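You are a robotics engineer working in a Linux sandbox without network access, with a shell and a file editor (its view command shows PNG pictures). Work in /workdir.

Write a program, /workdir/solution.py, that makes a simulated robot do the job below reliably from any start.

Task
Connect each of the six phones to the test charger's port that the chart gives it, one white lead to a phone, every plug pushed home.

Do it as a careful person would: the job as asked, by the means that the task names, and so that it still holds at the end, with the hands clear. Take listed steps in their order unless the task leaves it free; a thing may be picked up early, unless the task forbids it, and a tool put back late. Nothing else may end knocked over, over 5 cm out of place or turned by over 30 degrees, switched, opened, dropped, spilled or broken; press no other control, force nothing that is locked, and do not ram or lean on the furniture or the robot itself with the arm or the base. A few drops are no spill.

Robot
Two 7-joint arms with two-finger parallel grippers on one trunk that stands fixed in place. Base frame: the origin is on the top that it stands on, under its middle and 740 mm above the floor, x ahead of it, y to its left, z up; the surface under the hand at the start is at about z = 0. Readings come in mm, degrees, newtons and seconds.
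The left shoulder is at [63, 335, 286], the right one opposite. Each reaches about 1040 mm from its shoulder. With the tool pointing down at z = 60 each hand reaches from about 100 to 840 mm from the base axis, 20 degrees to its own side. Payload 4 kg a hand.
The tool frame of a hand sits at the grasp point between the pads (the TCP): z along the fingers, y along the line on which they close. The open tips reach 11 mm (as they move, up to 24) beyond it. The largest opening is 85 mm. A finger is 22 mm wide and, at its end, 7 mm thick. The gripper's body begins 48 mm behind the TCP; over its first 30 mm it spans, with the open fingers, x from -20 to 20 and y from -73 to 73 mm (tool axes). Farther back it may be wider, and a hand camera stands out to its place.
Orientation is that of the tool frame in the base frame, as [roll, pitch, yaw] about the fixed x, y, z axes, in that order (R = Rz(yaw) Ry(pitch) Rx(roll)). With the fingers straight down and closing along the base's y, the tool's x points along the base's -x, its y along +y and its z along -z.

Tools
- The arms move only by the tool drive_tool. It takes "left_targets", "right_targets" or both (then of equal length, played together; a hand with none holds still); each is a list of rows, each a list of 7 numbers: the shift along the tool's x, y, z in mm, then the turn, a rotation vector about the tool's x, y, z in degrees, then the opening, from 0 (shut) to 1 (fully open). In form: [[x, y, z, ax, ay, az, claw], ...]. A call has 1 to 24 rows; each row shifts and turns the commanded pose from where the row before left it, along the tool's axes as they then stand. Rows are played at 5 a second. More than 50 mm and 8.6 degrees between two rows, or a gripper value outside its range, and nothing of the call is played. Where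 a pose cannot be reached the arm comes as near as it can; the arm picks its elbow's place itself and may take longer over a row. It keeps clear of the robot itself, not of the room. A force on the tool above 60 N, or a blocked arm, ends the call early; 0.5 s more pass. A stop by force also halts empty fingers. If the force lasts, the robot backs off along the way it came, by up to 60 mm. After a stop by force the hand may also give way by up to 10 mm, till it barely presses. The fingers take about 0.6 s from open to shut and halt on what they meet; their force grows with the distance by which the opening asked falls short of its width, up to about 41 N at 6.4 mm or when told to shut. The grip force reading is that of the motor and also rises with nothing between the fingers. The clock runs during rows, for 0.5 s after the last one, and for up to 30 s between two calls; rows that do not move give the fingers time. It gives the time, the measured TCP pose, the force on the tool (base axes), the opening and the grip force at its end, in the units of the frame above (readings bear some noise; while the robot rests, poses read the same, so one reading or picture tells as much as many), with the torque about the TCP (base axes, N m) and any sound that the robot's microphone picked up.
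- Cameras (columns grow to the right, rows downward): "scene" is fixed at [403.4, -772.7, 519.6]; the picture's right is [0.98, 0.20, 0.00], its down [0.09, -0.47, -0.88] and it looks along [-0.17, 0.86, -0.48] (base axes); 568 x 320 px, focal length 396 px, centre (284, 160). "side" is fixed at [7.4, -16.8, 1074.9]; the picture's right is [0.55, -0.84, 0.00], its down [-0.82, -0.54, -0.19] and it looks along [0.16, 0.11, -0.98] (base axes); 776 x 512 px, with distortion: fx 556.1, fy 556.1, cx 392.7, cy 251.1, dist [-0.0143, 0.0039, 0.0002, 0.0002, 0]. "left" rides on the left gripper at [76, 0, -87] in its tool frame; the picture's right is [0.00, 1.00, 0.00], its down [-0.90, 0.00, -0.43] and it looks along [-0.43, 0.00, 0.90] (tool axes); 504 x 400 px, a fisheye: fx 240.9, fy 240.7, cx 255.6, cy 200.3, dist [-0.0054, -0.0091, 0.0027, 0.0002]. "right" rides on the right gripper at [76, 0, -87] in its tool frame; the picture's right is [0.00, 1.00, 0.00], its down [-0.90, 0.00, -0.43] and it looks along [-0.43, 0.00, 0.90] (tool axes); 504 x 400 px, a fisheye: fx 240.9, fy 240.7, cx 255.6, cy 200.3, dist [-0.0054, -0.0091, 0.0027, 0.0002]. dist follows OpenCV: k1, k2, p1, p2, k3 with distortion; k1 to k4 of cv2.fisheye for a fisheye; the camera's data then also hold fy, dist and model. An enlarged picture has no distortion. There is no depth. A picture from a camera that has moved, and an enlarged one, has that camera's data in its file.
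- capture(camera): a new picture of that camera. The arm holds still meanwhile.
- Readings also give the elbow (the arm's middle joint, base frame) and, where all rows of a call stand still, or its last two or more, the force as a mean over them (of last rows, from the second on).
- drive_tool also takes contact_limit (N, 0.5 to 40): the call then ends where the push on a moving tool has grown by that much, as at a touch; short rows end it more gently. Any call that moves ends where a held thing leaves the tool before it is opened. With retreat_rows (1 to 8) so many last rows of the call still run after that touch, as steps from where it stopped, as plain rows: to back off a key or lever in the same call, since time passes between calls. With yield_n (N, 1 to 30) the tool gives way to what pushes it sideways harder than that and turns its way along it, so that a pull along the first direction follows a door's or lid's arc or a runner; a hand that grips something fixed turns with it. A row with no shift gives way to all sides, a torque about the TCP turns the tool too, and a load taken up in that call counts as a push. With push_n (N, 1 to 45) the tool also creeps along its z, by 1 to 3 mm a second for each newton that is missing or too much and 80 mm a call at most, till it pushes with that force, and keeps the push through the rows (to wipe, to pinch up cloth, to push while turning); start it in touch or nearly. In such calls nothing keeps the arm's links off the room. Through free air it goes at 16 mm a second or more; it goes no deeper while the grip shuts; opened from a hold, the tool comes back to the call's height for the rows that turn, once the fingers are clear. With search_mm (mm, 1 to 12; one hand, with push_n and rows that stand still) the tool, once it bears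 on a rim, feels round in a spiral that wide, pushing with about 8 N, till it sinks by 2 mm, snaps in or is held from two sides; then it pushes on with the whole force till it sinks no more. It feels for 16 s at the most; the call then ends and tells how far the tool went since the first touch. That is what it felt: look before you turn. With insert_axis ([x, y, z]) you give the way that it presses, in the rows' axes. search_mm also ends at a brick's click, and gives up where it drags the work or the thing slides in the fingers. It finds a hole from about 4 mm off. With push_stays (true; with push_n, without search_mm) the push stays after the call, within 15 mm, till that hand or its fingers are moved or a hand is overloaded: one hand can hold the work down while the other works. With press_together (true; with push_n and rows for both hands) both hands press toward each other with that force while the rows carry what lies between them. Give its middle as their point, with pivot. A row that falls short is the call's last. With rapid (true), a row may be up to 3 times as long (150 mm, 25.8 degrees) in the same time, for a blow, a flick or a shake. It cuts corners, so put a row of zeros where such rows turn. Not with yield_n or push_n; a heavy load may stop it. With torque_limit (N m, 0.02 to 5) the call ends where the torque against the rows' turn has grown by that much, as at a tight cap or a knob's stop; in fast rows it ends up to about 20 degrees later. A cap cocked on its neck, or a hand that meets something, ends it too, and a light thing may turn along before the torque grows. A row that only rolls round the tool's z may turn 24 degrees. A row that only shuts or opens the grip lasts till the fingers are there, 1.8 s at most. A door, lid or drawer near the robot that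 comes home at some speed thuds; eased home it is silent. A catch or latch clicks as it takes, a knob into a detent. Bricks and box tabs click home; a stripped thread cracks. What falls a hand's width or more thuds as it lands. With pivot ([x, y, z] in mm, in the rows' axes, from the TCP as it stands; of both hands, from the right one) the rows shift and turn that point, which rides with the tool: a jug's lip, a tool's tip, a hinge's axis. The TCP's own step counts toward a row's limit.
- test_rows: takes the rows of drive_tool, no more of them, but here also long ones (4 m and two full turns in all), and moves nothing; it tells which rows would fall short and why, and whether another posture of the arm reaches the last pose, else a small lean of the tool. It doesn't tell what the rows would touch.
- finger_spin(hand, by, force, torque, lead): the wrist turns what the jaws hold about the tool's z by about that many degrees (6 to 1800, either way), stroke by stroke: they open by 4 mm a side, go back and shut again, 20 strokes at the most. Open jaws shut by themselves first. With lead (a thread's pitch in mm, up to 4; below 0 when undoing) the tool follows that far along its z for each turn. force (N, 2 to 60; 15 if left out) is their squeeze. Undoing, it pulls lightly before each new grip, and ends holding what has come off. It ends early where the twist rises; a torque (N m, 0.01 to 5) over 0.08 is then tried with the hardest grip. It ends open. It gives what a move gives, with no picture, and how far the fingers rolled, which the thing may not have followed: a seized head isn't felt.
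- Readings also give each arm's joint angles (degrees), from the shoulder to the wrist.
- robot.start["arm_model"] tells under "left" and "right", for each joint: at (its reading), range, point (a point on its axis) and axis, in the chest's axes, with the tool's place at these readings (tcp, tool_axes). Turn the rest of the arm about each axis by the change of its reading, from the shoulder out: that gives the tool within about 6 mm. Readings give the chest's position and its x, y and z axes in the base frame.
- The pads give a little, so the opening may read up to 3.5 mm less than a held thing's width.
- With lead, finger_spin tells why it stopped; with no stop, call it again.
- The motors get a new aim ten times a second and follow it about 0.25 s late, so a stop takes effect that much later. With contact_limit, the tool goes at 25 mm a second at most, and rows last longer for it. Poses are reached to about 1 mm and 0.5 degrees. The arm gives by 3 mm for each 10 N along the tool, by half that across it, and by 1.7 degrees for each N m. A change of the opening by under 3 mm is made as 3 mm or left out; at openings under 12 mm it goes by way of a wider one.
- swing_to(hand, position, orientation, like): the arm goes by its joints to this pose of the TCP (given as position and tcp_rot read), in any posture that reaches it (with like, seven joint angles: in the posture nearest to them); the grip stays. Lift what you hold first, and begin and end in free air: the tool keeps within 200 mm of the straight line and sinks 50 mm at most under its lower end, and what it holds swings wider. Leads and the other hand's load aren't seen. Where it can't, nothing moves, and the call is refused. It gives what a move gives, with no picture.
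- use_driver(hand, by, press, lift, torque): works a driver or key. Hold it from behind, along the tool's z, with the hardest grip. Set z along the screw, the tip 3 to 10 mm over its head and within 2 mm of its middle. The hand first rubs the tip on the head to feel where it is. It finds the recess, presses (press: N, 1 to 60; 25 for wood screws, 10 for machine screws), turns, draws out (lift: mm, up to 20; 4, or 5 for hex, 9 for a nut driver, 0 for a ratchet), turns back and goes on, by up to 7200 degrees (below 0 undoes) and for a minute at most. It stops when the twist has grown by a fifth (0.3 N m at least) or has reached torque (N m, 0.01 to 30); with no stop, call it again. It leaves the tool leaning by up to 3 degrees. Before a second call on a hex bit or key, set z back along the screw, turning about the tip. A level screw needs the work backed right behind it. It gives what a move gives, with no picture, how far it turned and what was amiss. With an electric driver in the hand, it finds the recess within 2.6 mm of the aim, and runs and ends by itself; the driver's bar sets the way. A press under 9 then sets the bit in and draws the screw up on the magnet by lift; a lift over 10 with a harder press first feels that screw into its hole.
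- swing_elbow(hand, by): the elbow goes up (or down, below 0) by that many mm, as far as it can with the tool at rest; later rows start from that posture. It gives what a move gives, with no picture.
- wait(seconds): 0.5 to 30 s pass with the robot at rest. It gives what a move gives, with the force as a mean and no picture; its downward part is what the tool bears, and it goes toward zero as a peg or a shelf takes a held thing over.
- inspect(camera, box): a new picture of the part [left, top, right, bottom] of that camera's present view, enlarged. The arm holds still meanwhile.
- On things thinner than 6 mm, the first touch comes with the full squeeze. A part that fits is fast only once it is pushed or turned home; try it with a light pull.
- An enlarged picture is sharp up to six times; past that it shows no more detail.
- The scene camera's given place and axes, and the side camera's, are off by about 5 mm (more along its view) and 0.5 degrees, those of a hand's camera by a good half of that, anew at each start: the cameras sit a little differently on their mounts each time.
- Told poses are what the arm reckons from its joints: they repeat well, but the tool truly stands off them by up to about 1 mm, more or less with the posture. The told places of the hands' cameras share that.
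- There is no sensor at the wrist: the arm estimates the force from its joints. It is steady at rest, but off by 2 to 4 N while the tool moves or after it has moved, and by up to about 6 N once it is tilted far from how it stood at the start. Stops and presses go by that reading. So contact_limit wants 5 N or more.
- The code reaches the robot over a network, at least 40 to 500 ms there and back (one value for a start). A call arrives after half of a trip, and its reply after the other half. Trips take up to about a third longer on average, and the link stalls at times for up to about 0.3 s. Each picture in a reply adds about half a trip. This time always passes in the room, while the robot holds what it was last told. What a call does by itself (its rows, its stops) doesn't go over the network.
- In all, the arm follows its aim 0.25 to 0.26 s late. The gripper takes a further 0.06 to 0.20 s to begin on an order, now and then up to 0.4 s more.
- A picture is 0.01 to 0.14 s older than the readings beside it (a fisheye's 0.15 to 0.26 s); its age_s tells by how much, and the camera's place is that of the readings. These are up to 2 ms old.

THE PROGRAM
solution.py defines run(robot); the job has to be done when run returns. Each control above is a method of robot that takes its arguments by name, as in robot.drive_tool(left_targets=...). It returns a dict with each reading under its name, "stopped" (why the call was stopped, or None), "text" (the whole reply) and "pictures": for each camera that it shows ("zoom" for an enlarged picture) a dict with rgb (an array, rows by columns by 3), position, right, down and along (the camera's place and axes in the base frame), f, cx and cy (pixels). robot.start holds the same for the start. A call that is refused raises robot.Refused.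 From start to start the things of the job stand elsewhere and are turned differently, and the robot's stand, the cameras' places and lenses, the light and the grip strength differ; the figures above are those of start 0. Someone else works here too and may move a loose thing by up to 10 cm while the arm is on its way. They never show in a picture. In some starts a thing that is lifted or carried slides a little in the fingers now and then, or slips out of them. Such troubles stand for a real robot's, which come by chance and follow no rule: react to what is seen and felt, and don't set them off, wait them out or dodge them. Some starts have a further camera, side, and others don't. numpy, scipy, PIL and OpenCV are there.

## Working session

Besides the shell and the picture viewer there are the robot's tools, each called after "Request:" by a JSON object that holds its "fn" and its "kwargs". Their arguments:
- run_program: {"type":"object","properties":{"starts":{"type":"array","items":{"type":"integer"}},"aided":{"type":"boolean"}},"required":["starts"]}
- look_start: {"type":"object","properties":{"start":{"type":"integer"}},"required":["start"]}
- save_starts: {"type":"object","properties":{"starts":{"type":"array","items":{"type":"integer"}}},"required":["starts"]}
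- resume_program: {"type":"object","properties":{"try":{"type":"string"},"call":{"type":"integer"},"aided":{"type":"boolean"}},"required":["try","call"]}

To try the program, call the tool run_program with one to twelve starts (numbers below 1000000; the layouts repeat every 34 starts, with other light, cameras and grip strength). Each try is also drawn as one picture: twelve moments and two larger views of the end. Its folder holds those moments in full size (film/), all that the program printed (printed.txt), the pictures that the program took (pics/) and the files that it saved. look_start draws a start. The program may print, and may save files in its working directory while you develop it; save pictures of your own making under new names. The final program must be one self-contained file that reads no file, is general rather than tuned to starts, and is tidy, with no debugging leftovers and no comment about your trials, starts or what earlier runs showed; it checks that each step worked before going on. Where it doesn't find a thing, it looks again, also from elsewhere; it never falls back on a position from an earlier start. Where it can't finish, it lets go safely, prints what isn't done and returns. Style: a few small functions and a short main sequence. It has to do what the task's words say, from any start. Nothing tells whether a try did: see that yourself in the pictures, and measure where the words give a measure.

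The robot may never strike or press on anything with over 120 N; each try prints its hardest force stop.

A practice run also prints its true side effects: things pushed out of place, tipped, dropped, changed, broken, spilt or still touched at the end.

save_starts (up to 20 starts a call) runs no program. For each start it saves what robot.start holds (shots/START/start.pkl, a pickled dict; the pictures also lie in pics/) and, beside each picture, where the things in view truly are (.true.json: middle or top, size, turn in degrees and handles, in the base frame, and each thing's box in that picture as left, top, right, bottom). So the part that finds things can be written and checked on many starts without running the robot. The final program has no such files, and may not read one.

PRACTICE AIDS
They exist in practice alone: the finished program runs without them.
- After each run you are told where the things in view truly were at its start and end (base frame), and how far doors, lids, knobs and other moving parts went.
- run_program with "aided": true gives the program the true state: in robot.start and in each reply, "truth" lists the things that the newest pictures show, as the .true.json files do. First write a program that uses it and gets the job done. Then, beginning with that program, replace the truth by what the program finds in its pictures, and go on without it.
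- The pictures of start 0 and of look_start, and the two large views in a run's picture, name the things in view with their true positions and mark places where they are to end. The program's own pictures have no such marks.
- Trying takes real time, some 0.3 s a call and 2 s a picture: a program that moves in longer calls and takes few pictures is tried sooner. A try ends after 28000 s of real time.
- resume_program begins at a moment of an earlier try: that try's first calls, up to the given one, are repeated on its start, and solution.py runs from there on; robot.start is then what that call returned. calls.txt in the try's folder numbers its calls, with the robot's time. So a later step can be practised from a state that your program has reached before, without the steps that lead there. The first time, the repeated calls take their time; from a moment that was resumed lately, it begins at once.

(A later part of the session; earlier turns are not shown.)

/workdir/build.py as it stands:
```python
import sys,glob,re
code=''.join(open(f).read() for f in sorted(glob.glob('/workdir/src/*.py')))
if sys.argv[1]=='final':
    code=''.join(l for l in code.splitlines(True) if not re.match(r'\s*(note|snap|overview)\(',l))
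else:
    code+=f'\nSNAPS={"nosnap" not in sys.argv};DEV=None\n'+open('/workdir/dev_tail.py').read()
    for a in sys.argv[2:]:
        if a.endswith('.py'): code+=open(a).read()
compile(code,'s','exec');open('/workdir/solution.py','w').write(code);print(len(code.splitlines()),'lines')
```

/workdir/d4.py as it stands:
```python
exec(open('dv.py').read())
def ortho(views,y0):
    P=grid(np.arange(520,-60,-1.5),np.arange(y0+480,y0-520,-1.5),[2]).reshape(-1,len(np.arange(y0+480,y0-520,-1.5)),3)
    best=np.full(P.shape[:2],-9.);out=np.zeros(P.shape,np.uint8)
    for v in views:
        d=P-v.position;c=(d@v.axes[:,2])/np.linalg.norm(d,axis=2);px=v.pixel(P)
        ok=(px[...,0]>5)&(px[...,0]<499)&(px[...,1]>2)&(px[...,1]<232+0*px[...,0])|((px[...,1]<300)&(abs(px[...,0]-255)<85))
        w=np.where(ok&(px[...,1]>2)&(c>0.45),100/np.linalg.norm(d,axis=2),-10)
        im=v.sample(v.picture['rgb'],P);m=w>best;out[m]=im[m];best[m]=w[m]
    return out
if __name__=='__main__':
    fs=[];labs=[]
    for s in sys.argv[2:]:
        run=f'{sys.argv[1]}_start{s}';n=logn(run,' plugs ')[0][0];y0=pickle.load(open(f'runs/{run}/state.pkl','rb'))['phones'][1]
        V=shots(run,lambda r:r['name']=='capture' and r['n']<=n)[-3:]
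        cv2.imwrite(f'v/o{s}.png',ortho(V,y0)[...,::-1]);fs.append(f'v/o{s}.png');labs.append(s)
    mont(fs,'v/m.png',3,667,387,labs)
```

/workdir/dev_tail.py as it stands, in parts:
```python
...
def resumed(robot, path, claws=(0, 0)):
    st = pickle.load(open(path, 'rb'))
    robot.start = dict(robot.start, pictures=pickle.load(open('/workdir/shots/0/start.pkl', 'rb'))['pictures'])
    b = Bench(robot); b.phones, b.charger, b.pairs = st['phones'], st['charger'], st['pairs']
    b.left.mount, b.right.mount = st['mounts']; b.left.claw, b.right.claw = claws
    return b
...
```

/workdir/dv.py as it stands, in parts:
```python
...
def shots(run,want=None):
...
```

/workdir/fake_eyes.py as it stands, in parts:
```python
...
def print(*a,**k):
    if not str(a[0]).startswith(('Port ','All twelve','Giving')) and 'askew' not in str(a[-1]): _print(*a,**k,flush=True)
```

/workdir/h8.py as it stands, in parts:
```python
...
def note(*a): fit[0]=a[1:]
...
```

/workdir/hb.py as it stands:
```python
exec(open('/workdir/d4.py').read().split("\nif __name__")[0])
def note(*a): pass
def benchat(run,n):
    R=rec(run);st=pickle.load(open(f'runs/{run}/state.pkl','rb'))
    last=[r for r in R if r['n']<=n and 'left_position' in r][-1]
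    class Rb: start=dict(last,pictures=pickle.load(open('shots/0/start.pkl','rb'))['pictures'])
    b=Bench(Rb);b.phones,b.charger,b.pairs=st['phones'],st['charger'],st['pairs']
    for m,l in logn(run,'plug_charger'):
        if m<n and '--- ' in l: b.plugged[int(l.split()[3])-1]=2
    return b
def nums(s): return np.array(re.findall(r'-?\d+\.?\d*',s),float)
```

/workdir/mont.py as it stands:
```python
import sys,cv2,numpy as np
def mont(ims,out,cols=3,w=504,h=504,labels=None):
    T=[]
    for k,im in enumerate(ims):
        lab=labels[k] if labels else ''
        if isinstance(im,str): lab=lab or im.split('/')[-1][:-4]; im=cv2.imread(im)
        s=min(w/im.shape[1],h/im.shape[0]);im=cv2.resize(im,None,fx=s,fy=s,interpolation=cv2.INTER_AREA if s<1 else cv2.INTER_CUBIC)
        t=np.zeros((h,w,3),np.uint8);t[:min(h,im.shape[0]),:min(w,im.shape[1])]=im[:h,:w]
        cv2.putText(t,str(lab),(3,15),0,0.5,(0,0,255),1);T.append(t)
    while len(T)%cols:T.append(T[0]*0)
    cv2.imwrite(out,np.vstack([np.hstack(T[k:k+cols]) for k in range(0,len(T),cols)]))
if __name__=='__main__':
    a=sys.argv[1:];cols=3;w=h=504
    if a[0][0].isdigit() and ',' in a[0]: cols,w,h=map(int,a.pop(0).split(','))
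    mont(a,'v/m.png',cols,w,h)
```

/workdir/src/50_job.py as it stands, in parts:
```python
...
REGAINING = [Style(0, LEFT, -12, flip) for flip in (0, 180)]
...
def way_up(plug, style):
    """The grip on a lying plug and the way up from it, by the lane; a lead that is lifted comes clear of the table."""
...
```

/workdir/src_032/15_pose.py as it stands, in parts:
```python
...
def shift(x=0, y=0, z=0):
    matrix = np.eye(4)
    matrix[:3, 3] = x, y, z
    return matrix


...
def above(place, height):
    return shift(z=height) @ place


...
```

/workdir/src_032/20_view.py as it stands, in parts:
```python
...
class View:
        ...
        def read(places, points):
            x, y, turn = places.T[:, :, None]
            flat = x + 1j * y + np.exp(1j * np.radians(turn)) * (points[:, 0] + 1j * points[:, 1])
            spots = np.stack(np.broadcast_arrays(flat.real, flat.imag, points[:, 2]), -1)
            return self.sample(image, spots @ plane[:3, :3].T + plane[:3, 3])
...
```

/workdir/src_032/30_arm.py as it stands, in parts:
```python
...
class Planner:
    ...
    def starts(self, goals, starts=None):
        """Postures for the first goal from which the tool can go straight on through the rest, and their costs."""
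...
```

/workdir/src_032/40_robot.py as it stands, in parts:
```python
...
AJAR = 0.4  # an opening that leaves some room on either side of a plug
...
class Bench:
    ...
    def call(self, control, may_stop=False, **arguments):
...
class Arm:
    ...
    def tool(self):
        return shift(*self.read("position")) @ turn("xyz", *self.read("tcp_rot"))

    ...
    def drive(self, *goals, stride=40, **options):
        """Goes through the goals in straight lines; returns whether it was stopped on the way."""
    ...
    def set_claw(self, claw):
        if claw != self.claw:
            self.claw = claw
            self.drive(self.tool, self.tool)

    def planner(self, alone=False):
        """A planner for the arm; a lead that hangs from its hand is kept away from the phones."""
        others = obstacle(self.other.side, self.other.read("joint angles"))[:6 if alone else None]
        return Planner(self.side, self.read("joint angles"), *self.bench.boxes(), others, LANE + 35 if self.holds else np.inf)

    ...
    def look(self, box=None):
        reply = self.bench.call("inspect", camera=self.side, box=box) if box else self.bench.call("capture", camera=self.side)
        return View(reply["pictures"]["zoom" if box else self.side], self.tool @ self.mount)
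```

View /workdir/v/m.png

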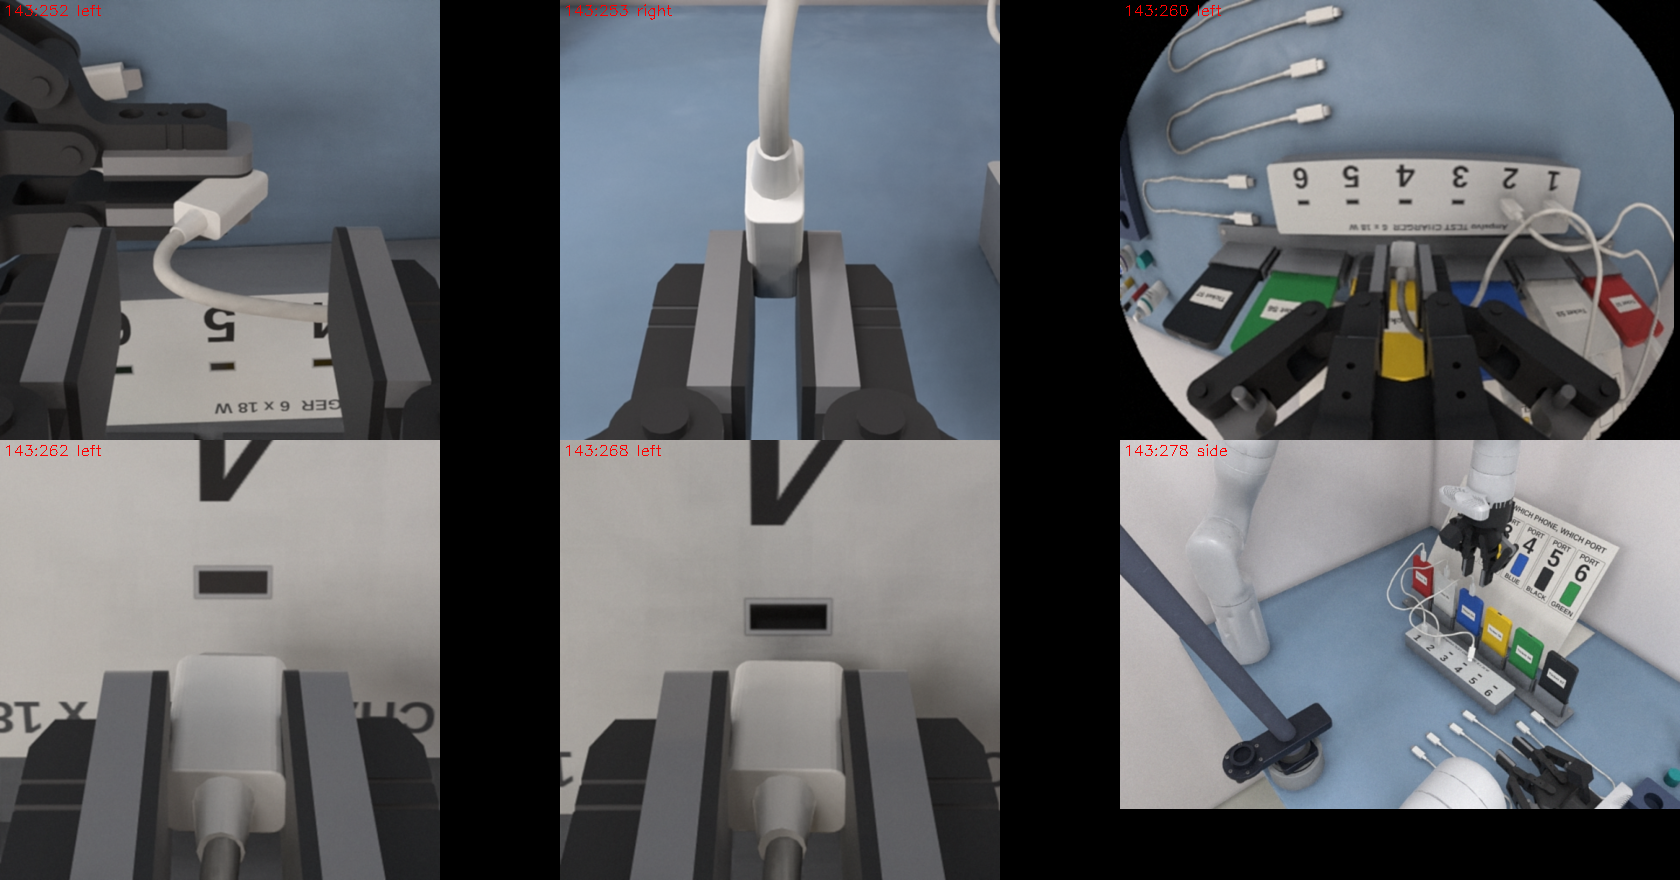

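```bash
cd /workdir; python3 - <<'E'
exec(open('hb.py').read())
fs=[];labs=[]
def crop(run,n,box):
    v=list(shots(run,[n]))[0];im=cv2.imread(v.file)
    if box: im=im[box[1]:box[3],box[0]:box[2]]
    im=cv2.resize(im,(660,520),interpolation=cv2.INTER_CUBIC);cv2.imwrite(f'v/o{len(fs)}.png',im);fs.append(f'v/o{len(fs)}.png');labs.append(f'{run} {n}')
crop('032_start143',278,(340,100,640,336));crop('032_start143',260,(156,190,356,348));crop('032_start143',283,None);crop('032_start143',291,None)
crop('032_start130',359,None);crop('032_start130',369,None)
mont(fs,'v/m.png',3,660,520,labs)
E
grep -c . runs/032_start143/log.txt; grep -h "closed left" runs/0{28,30,31,32}_start*/log.txt | awk '{print $5}' | sort | uniq -c | tr '\n' ' '
```

```text
196
     63 [12.7]     211 [12.8]      53 [12.9]       8 [13.0]      40 [13.1]     110 [13.2]     115 [13.3]       1 [13.6]       3 [13.7]       2 [14.0]      11 [14.3]       1 [14.5]       1 [14.8]       1 [15.6]       1 [15.9] 
```

View /workdir/v/m.png

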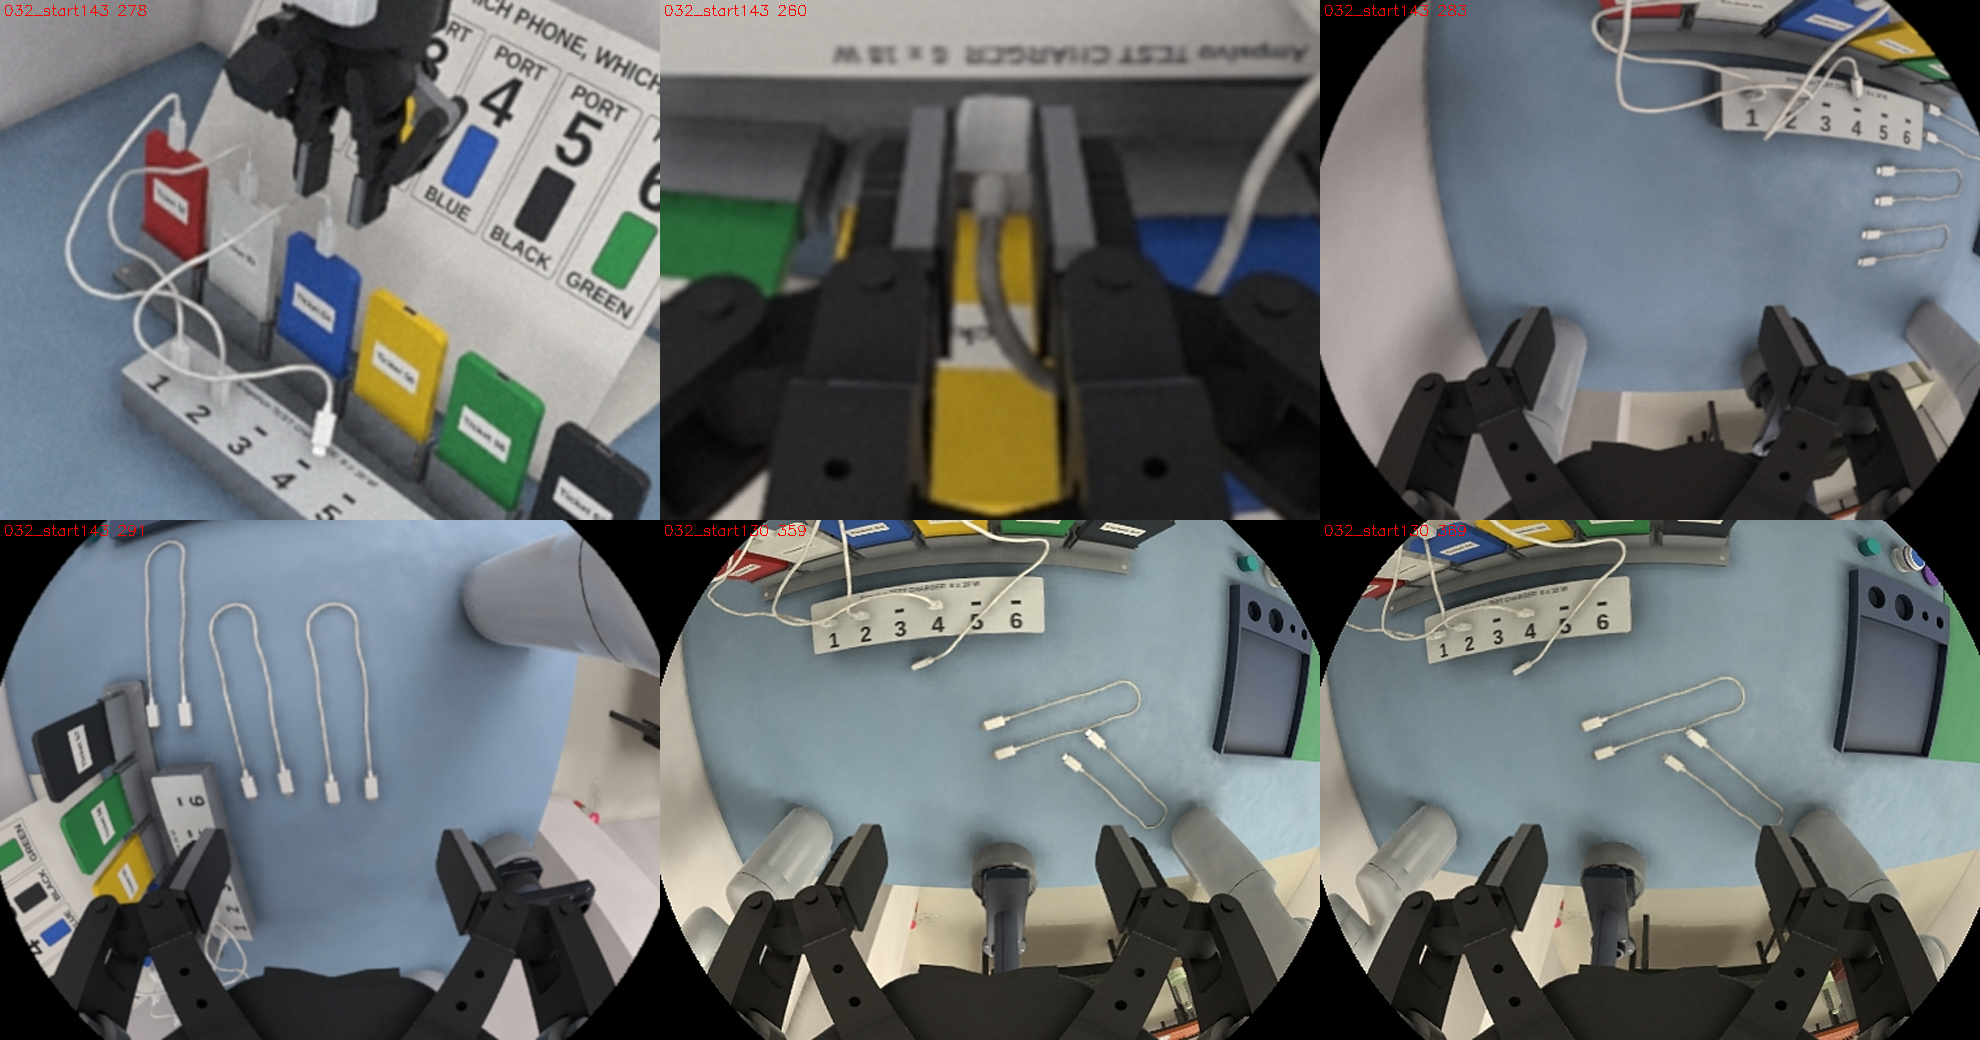

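```bash
cd /workdir; cat x6.py; cat > h13.py <<'E'
exec(open('hb.py').read())
import glob,collections
N=0;F=collections.Counter()
for f in sorted(glob.glob('runs/02[4678]_start*/log.txt')+glob.glob('runs/03[012]_start*/log.txt')):
    run=f.split('/')[1];N+=1;step=None;S=[];fs=[]
    for l in open(f):
        w=l.split()
        if len(w)>4 and w[2]=='---': step=w[4];n0=int(w[0])
        if '  ! ' in l and 'held thing' in l: S.append(f"{step}+{int(w[0])-n0} {w[3][:5]} {l.split('stopped')[1][:22]}")
        if ' pushed ' in l and snap_: fs.append(int(w[3]))
        snap_='heard: snap' in l
    F[max(fs,default=0)]+=1
    if S: print(run,S)
print(N,sorted(F.items()))
E
python3 h13.py
```

```text
def locate(robot):
    import glob
    for f in glob.glob('/workdir/runs/0[23]*_start*/rec.pkl'):
        if f.split('/')[3] not in RUNS: continue
        for r in pickle.load(open(f, 'rb')):
            if 'left_position' in r and abs(r['clock'] - robot.start['clock']) < 3 and np.allclose(r['left_joint angles'], robot.start['left_joint angles'], atol=.3): return f[:-8], r['n']
RUNS = ['028_start40']
def DEV(robot):
    run, n = locate(robot); note(run, n)
    b = resumed(robot, run + '/state.pkl', [0 if robot.start[h + '_opening'] < 17 else AJAR for h in (LEFT, RIGHT)])
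    port = None; count = 0
    for l in open(run + '/log.txt'):
        if l.split()[0].isdigit() and int(l.split()[0]) <= n:
            if '--- ' in l: port = int(l.split()[3]) - 1
            if 'heard: snap' in l: b.plugged[port] += 1
            if ' plugs ' in l: b.lying = list(np.array(re.findall(r'-?\d+\.?\d*', l.split('(')[1]), float).reshape(-1, 3))
    note(b.plugged)
    for port in [p for p in sorted(range(6), key=lambda port: -catch_spot(b, port)[1, 3]) if b.plugged[p] < 2][:2]:
        connect(b, port)
    clear(b); note('FINISHED', b.plugged)
024_start23 ['pass_back+1 drive  in row 3 (left hand):']
026_start12 ['take_lead+16 drive  in row 6 (right hand)']
026_start27 ['take_lead+16 drive  in row 5 (right hand)']
026_start28 ['take_lead+22 drive  in row 6 (right hand)']
026_start29 ['take_lead+16 drive  in row 4 (right hand)']
028_start35 ['take_lead+22 drive  in row 6 (right hand)']
028_start40 ['take_lead+16 drive  in row 13 (right hand']
028_start43 ['take_lead+16 drive  in row 7 (right hand)']
031_start111 ['take_lead+22 drive  in row 11 (right hand', 'pass_first_plug+8 drive  in row 5 (right hand)', 'take_lead+22 drive  in row 6 (left hand):']
032_start130 ['plug_charger+1 drive  in row 4 (left hand):']
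84 [(14, 1), (20, 18), (26, 58), (32, 6), (38, 1)]
```

```bash
cd /workdir; cat > x7.py <<'E'

def DEV(robot):
    b = resumed(robot, '/workdir/runs/032_start143/state.pkl', (AJAR, AJAR)); left = b.left
    def pics():
        robot.inspect(camera='side', box=[400, 130, 600, 330]); robot.inspect(camera='scene', box=[230, 70, 390, 210]); left.look([136, 160, 376, 400])
    pics(); home = left.tool
    for h in (15, 30, 45, 60):
        s = left.drive(above(home, h), stride=3, contact_limit=5, may_stop=True)
        note(h, s, left.tool[:3, 3], left.read('contact_force'), b.sounds); pics()
        if s or b.sounds: break
E
python3 build.py dev x7.py
```

```text
1360 lines
```

Request:
{"fn": "resume_program", "kwargs": {"try": "032_start143", "call": 273}}

```text
start 143: the program ran to its end; ended at 660 s after 7 calls; force stops 0; side effects: cr lead1 is still touched; picture: runs/033_start143/film.png
truly, at the start (base frame, mm): white charging lead middle [184.0, 178.0, 2.0]; charging lead plug middle [116.0, 91.0, 4.0], turned -27.0 degrees; charging lead plug middle [154.0, 72.0, 4.0], turned -27.0 degrees; white charging lead middle [285.0, 164.0, 4.0]; charging lead plug middle [226.0, 69.0, 4.0], turned 11.0 degrees; charging lead plug middle [267.0, 77.0, 4.0], turned 11.0 degrees; white charging lead middle [337.0, 237.0, 2.0]; charging lead plug middle [253.0, 165.0, 4.0], turned -38.0 degrees; charging lead plug middle [286.0, 139.0, 4.0], turned -39.0 degrees; white charging lead middle [224.0, -227.0, 2.0]; charging lead plug middle [191.0, -122.0, 4.0], turned 7.0 degrees; charging lead plug middle [233.0, -117.0, 4.0], turned 7.0 degrees; white charging lead middle [319.0, -232.0, 2.0]; charging lead plug middle [283.0, -128.0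, 4.0], turned 8.0 degrees; charging lead plug middle [324.0, -122.0, 4.0], turned 8.0 degrees; white charging lead middle [405.0, -316.0, 2.0]
truly, at the end (base frame, mm): white charging lead middle [397.0, 159.0, 115.0]; charging lead plug middle [387.0, 48.0, 51.0], turned -87.0 degrees; charging lead plug middle [467.0, 195.0, 159.0], turned 89.0 degrees; white charging lead middle [400.0, 53.0, 117.0]; charging lead plug middle [467.0, 35.0, 159.0], turned 89.0 degrees; charging lead plug middle [392.0, -33.0, 52.0], turned 93.0 degrees; white charging lead middle [425.0, 163.0, 120.0]; charging lead plug middle [385.0, 91.0, 51.0], turned -86.0 degrees; charging lead plug middle [467.0, 115.0, 159.0], turned 87.0 degrees; white charging lead middle [224.0, -227.0, 2.0]; charging lead plug middle [191.0, -122.0, 4.0], turned 7.0 degrees; charging lead plug middle [233.0, -117.0, 4.0], turned 7.0 degrees; white charging lead middle [319.0, -232.0, 2.0]; charging lead plug middle [283.0, -128.0, 4.0], turned 8.0 degrees; charging lead plug middle [324.0, -122.0, 4.0], turned 8.0 degrees; white charging lead middle [405.0, -316.0, 2.0]
```

```bash
cd /workdir; cat runs/033_start143/log.txt; ls runs/033_start143/pics; python3 - <<'E'
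import glob
from mont import mont
fs=sorted(glob.glob('runs/033_start143/pics/*.png'))[-6:]
mont(fs,'v/m.png',3,600,600,[f.split('/')[-1] for f in fs])
E
```

```text
  4   659 15 True [390.3 -35.1 79.3] [-0.90 0.20 -3.9] ()
  7   659 END real 1177.15
320_zoom.json
320_zoom.png
321_zoom.json
321_zoom.png
322_zoom.json
322_zoom.png
324_zoom.json
324_zoom.png
325_zoom.json
325_zoom.png
326_zoom.json
326_zoom.png
```

View /workdir/v/m.png

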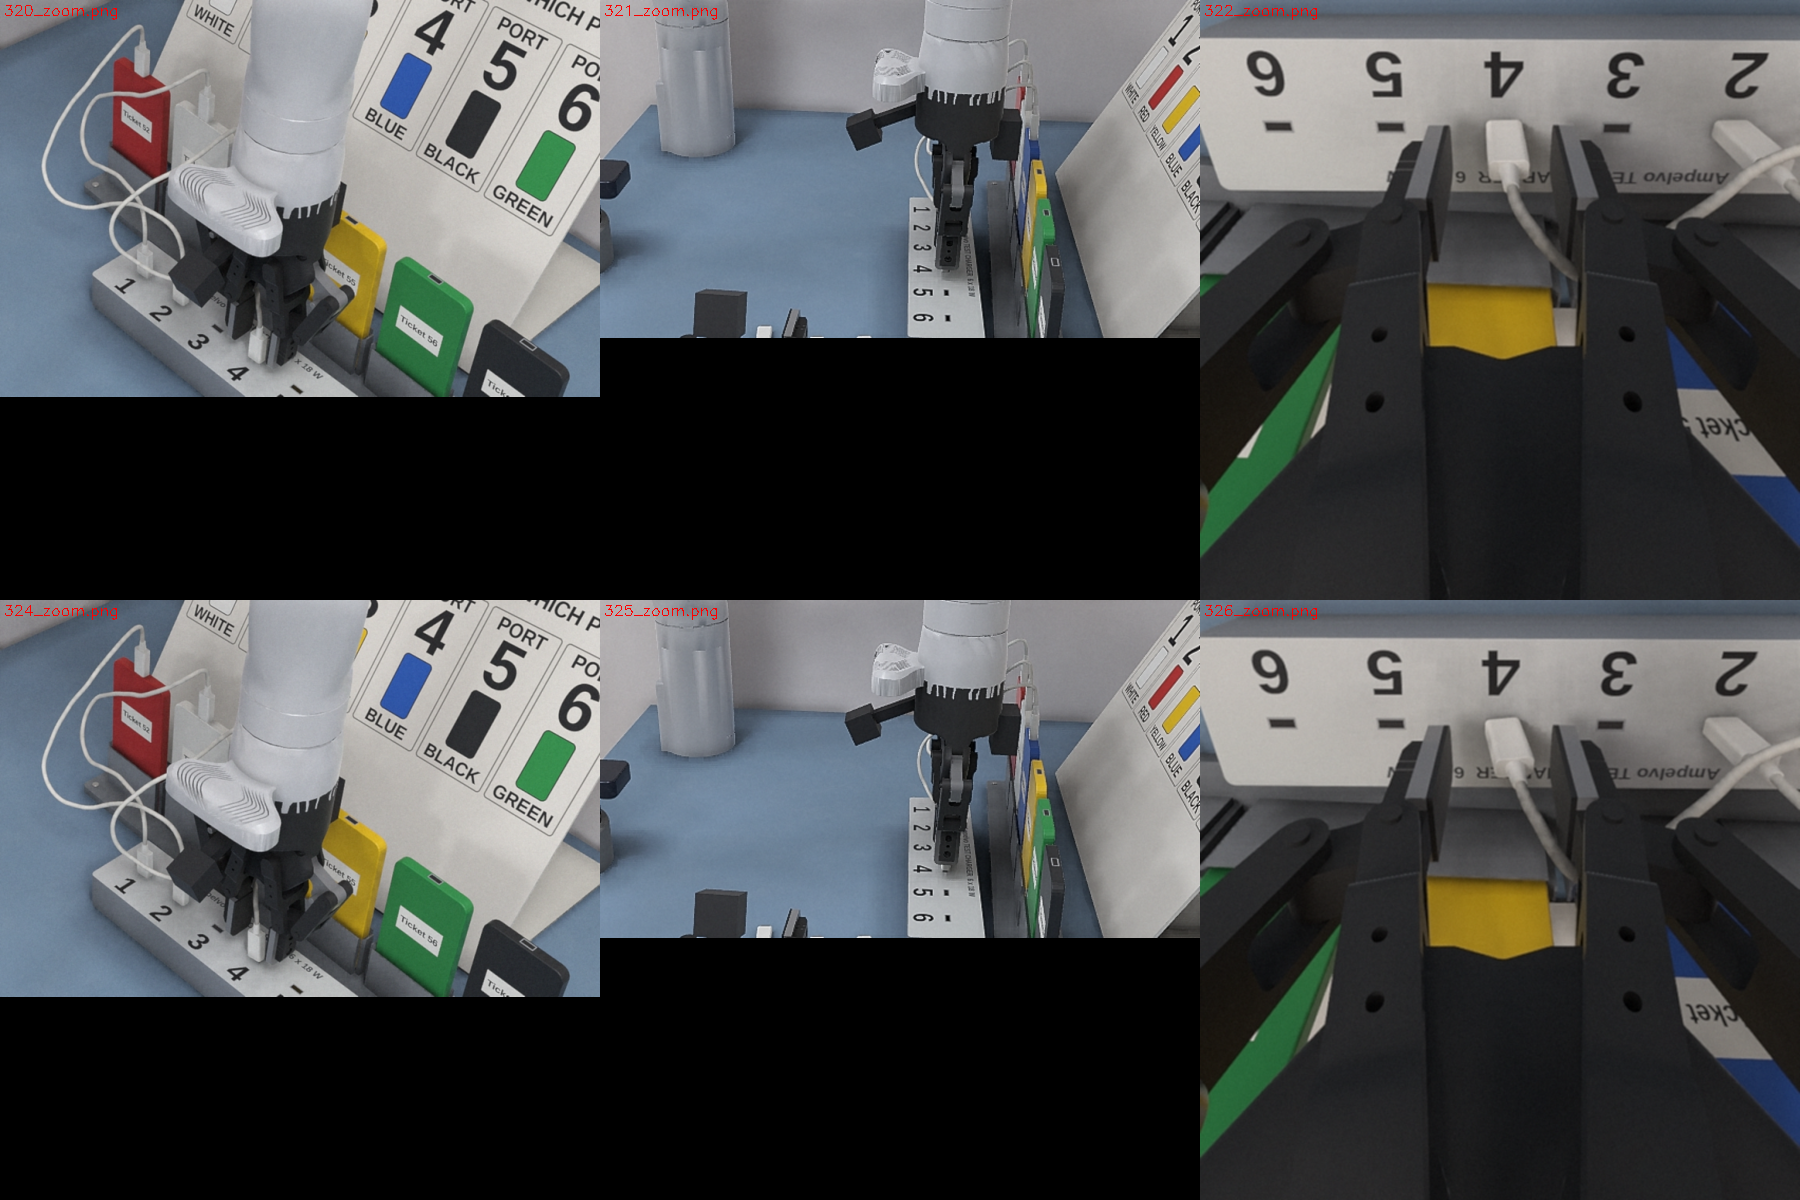

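```bash
cd /workdir; cat > x7.py <<'E'

def DEV(robot):
    b = resumed(robot, '/workdir/runs/032_start143/state.pkl', (AJAR, AJAR)); left, right = b.left, b.right
    def pics():
        left.look([156, 170, 356, 370]); right.look()
    home = left.tool
    for claw in (0.4, 0.22, 0.65, 0.9):
        left.set_claw(claw); b.call('wait', seconds=.5); note('claw', claw, left.read('contact_force'), b.sounds); pics()
        s = left.drive(above(home, 40), stride=2, contact_limit=5, may_stop=True)
        note(s, left.tool[:3, 3], left.read('contact_force'), b.sounds)
        if not s or b.sounds: break
        left.drive(home)
    pics()
E
python3 build.py dev x7.py
```

```text
1363 lines
```

Request:
{"fn": "resume_program", "kwargs": {"try": "032_start143", "call": 273}}

```text
start 143: the program ran to its end; ended at 676 s after 18 calls; force stops 0; side effects: cr lead1 is still touched; picture: runs/034_start143/film.png
truly, at the start (base frame, mm): white charging lead middle [184.0, 178.0, 2.0]; charging lead plug middle [116.0, 91.0, 4.0], turned -27.0 degrees; charging lead plug middle [154.0, 72.0, 4.0], turned -27.0 degrees; white charging lead middle [285.0, 164.0, 4.0]; charging lead plug middle [226.0, 69.0, 4.0], turned 11.0 degrees; charging lead plug middle [267.0, 77.0, 4.0], turned 11.0 degrees; white charging lead middle [337.0, 237.0, 2.0]; charging lead plug middle [253.0, 165.0, 4.0], turned -38.0 degrees; charging lead plug middle [286.0, 139.0, 4.0], turned -39.0 degrees; white charging lead middle [224.0, -227.0, 2.0]; charging lead plug middle [191.0, -122.0, 4.0], turned 7.0 degrees; charging lead plug middle [233.0, -117.0, 4.0], turned 7.0 degrees; white charging lead middle [319.0, -232.0, 2.0]; charging lead plug middle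 [283.0, -128.0, 4.0], turned 8.0 degrees; charging lead plug middle [324.0, -122.0, 4.0], turned 8.0 degrees; white charging lead middle [405.0, -316.0, 2.0]
truly, at the end (base frame, mm): white charging lead middle [397.0, 159.0, 115.0]; charging lead plug middle [387.0, 49.0, 51.0], turned -86.0 degrees; charging lead plug middle [467.0, 195.0, 159.0], turned 89.0 degrees; white charging lead middle [397.0, 54.0, 122.0]; charging lead plug middle [467.0, 35.0, 159.0], turned 89.0 degrees; charging lead plug middle [392.0, -34.0, 52.0], turned 93.0 degrees; white charging lead middle [425.0, 163.0, 120.0]; charging lead plug middle [385.0, 91.0, 51.0], turned -86.0 degrees; charging lead plug middle [467.0, 115.0, 159.0], turned 87.0 degrees; white charging lead middle [224.0, -227.0, 2.0]; charging lead plug middle [191.0, -122.0, 4.0], turned 7.0 degrees; charging lead plug middle [233.0, -117.0, 4.0], turned 7.0 degrees; white charging lead middle [319.0, -232.0, 2.0]; charging lead plug middle [283.0, -128.0, 4.0], turned 8.0 degrees; charging lead plug middle [324.0, -122.0, 4.0], turned 8.0 degrees; white charging lead middle [405.0, -316.0, 2.0]
```

```bash
cd /workdir; d=$(ls -d runs/*_start143 | tail -1); cat $d/log.txt; cat > mp.py <<'E'
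import glob,sys
from mont import mont
d=sorted(glob.glob('runs/*_start'+sys.argv[1]))[-1] if '_' not in sys.argv[1] else 'runs/'+sys.argv[1]
fs=sorted(glob.glob(d+'/pics/*.png'))[eval('slice('+(sys.argv[2] if len(sys.argv)>2 else 'None')+')')]
mont(fs,'v/m.png',4,480,440,[f.split('/')[-1] for f in fs])
E
python3 mp.py 143
```

```text
  1   658 claw 0.40 [-1.10 -1.6 -2.0] ()
  4   660 True [390.7 -34.7 78.4] [-1.50 -1.7 -1.6] ()
  7   664 claw 0.22 [-1.9 -0.10 0.70] ()
 10   666 True [391.2 -37.2 84.2] [-1.20 0.10 -1.50] ()
 13   670 claw 0.65 [0.40 0.10 -0.20] ()
 16   675 False [390.7 -35.9 115.1] [-0.80 -1.00 -0.30] ()
 18   675 END real 71.33
```

View /workdir/v/m.png

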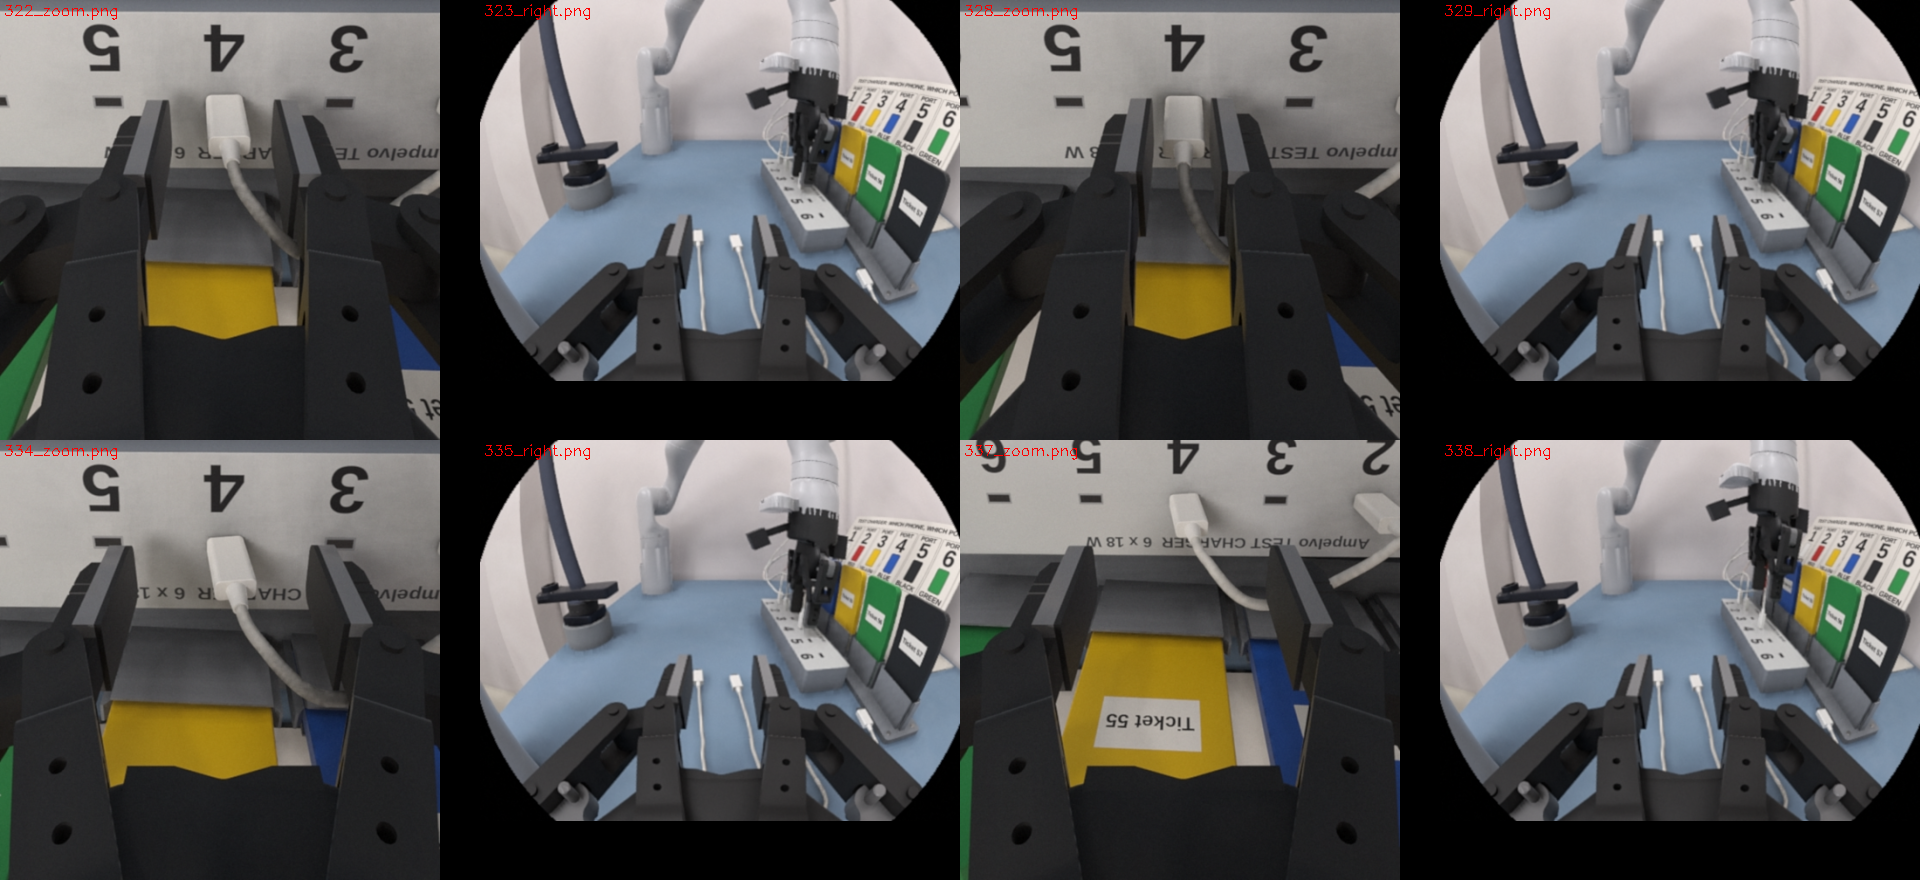

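```bash
cd /workdir; cat > h14.py <<'E'
exec(open('hb.py').read())
b=benchat('032_start130',359);b.plugged[2]=1;print(b.plugged,b.charger,b.phones)
P=b.left.planner(alone=True)
for plug in([316.8,98.6,111.8],[316,98,70],[320,60,160],[320,140,20]):
  plug=np.array(plug)
  for st in REGAINING:
    g=way_up(plug,st)[0];out=[]
    for dx in(0,-50,-80):
        path=[g,above(g,60),above(shift(dx)@g,70),above(shift(dx)@g,140)]
        c=P.starts(path[:0:-1]+path)[1];out.append(round(min(c,default=-1)))
    print(plug,st.flip,out)
E
python3 h14.py
```

```text
[2, 2, 1, 2, 0, 0] [379.4   95.56   2.88] [467.22  96.15   0.  ]
[316.8  98.6 111.8] 0 [-1, -1, -1]
[316.8  98.6 111.8] 180 [-1, -1, -1]
[316  98  70] 0 [743, 743, 743]
[316  98  70] 180 [783, 783, 783]
[320  60 160] 0 [-1, -1, -1]
[320  60 160] 180 [-1, -1, -1]
[320 140  20] 0 [743, 743, 743]
[320 140  20] 180 [828, 828, 828]
```

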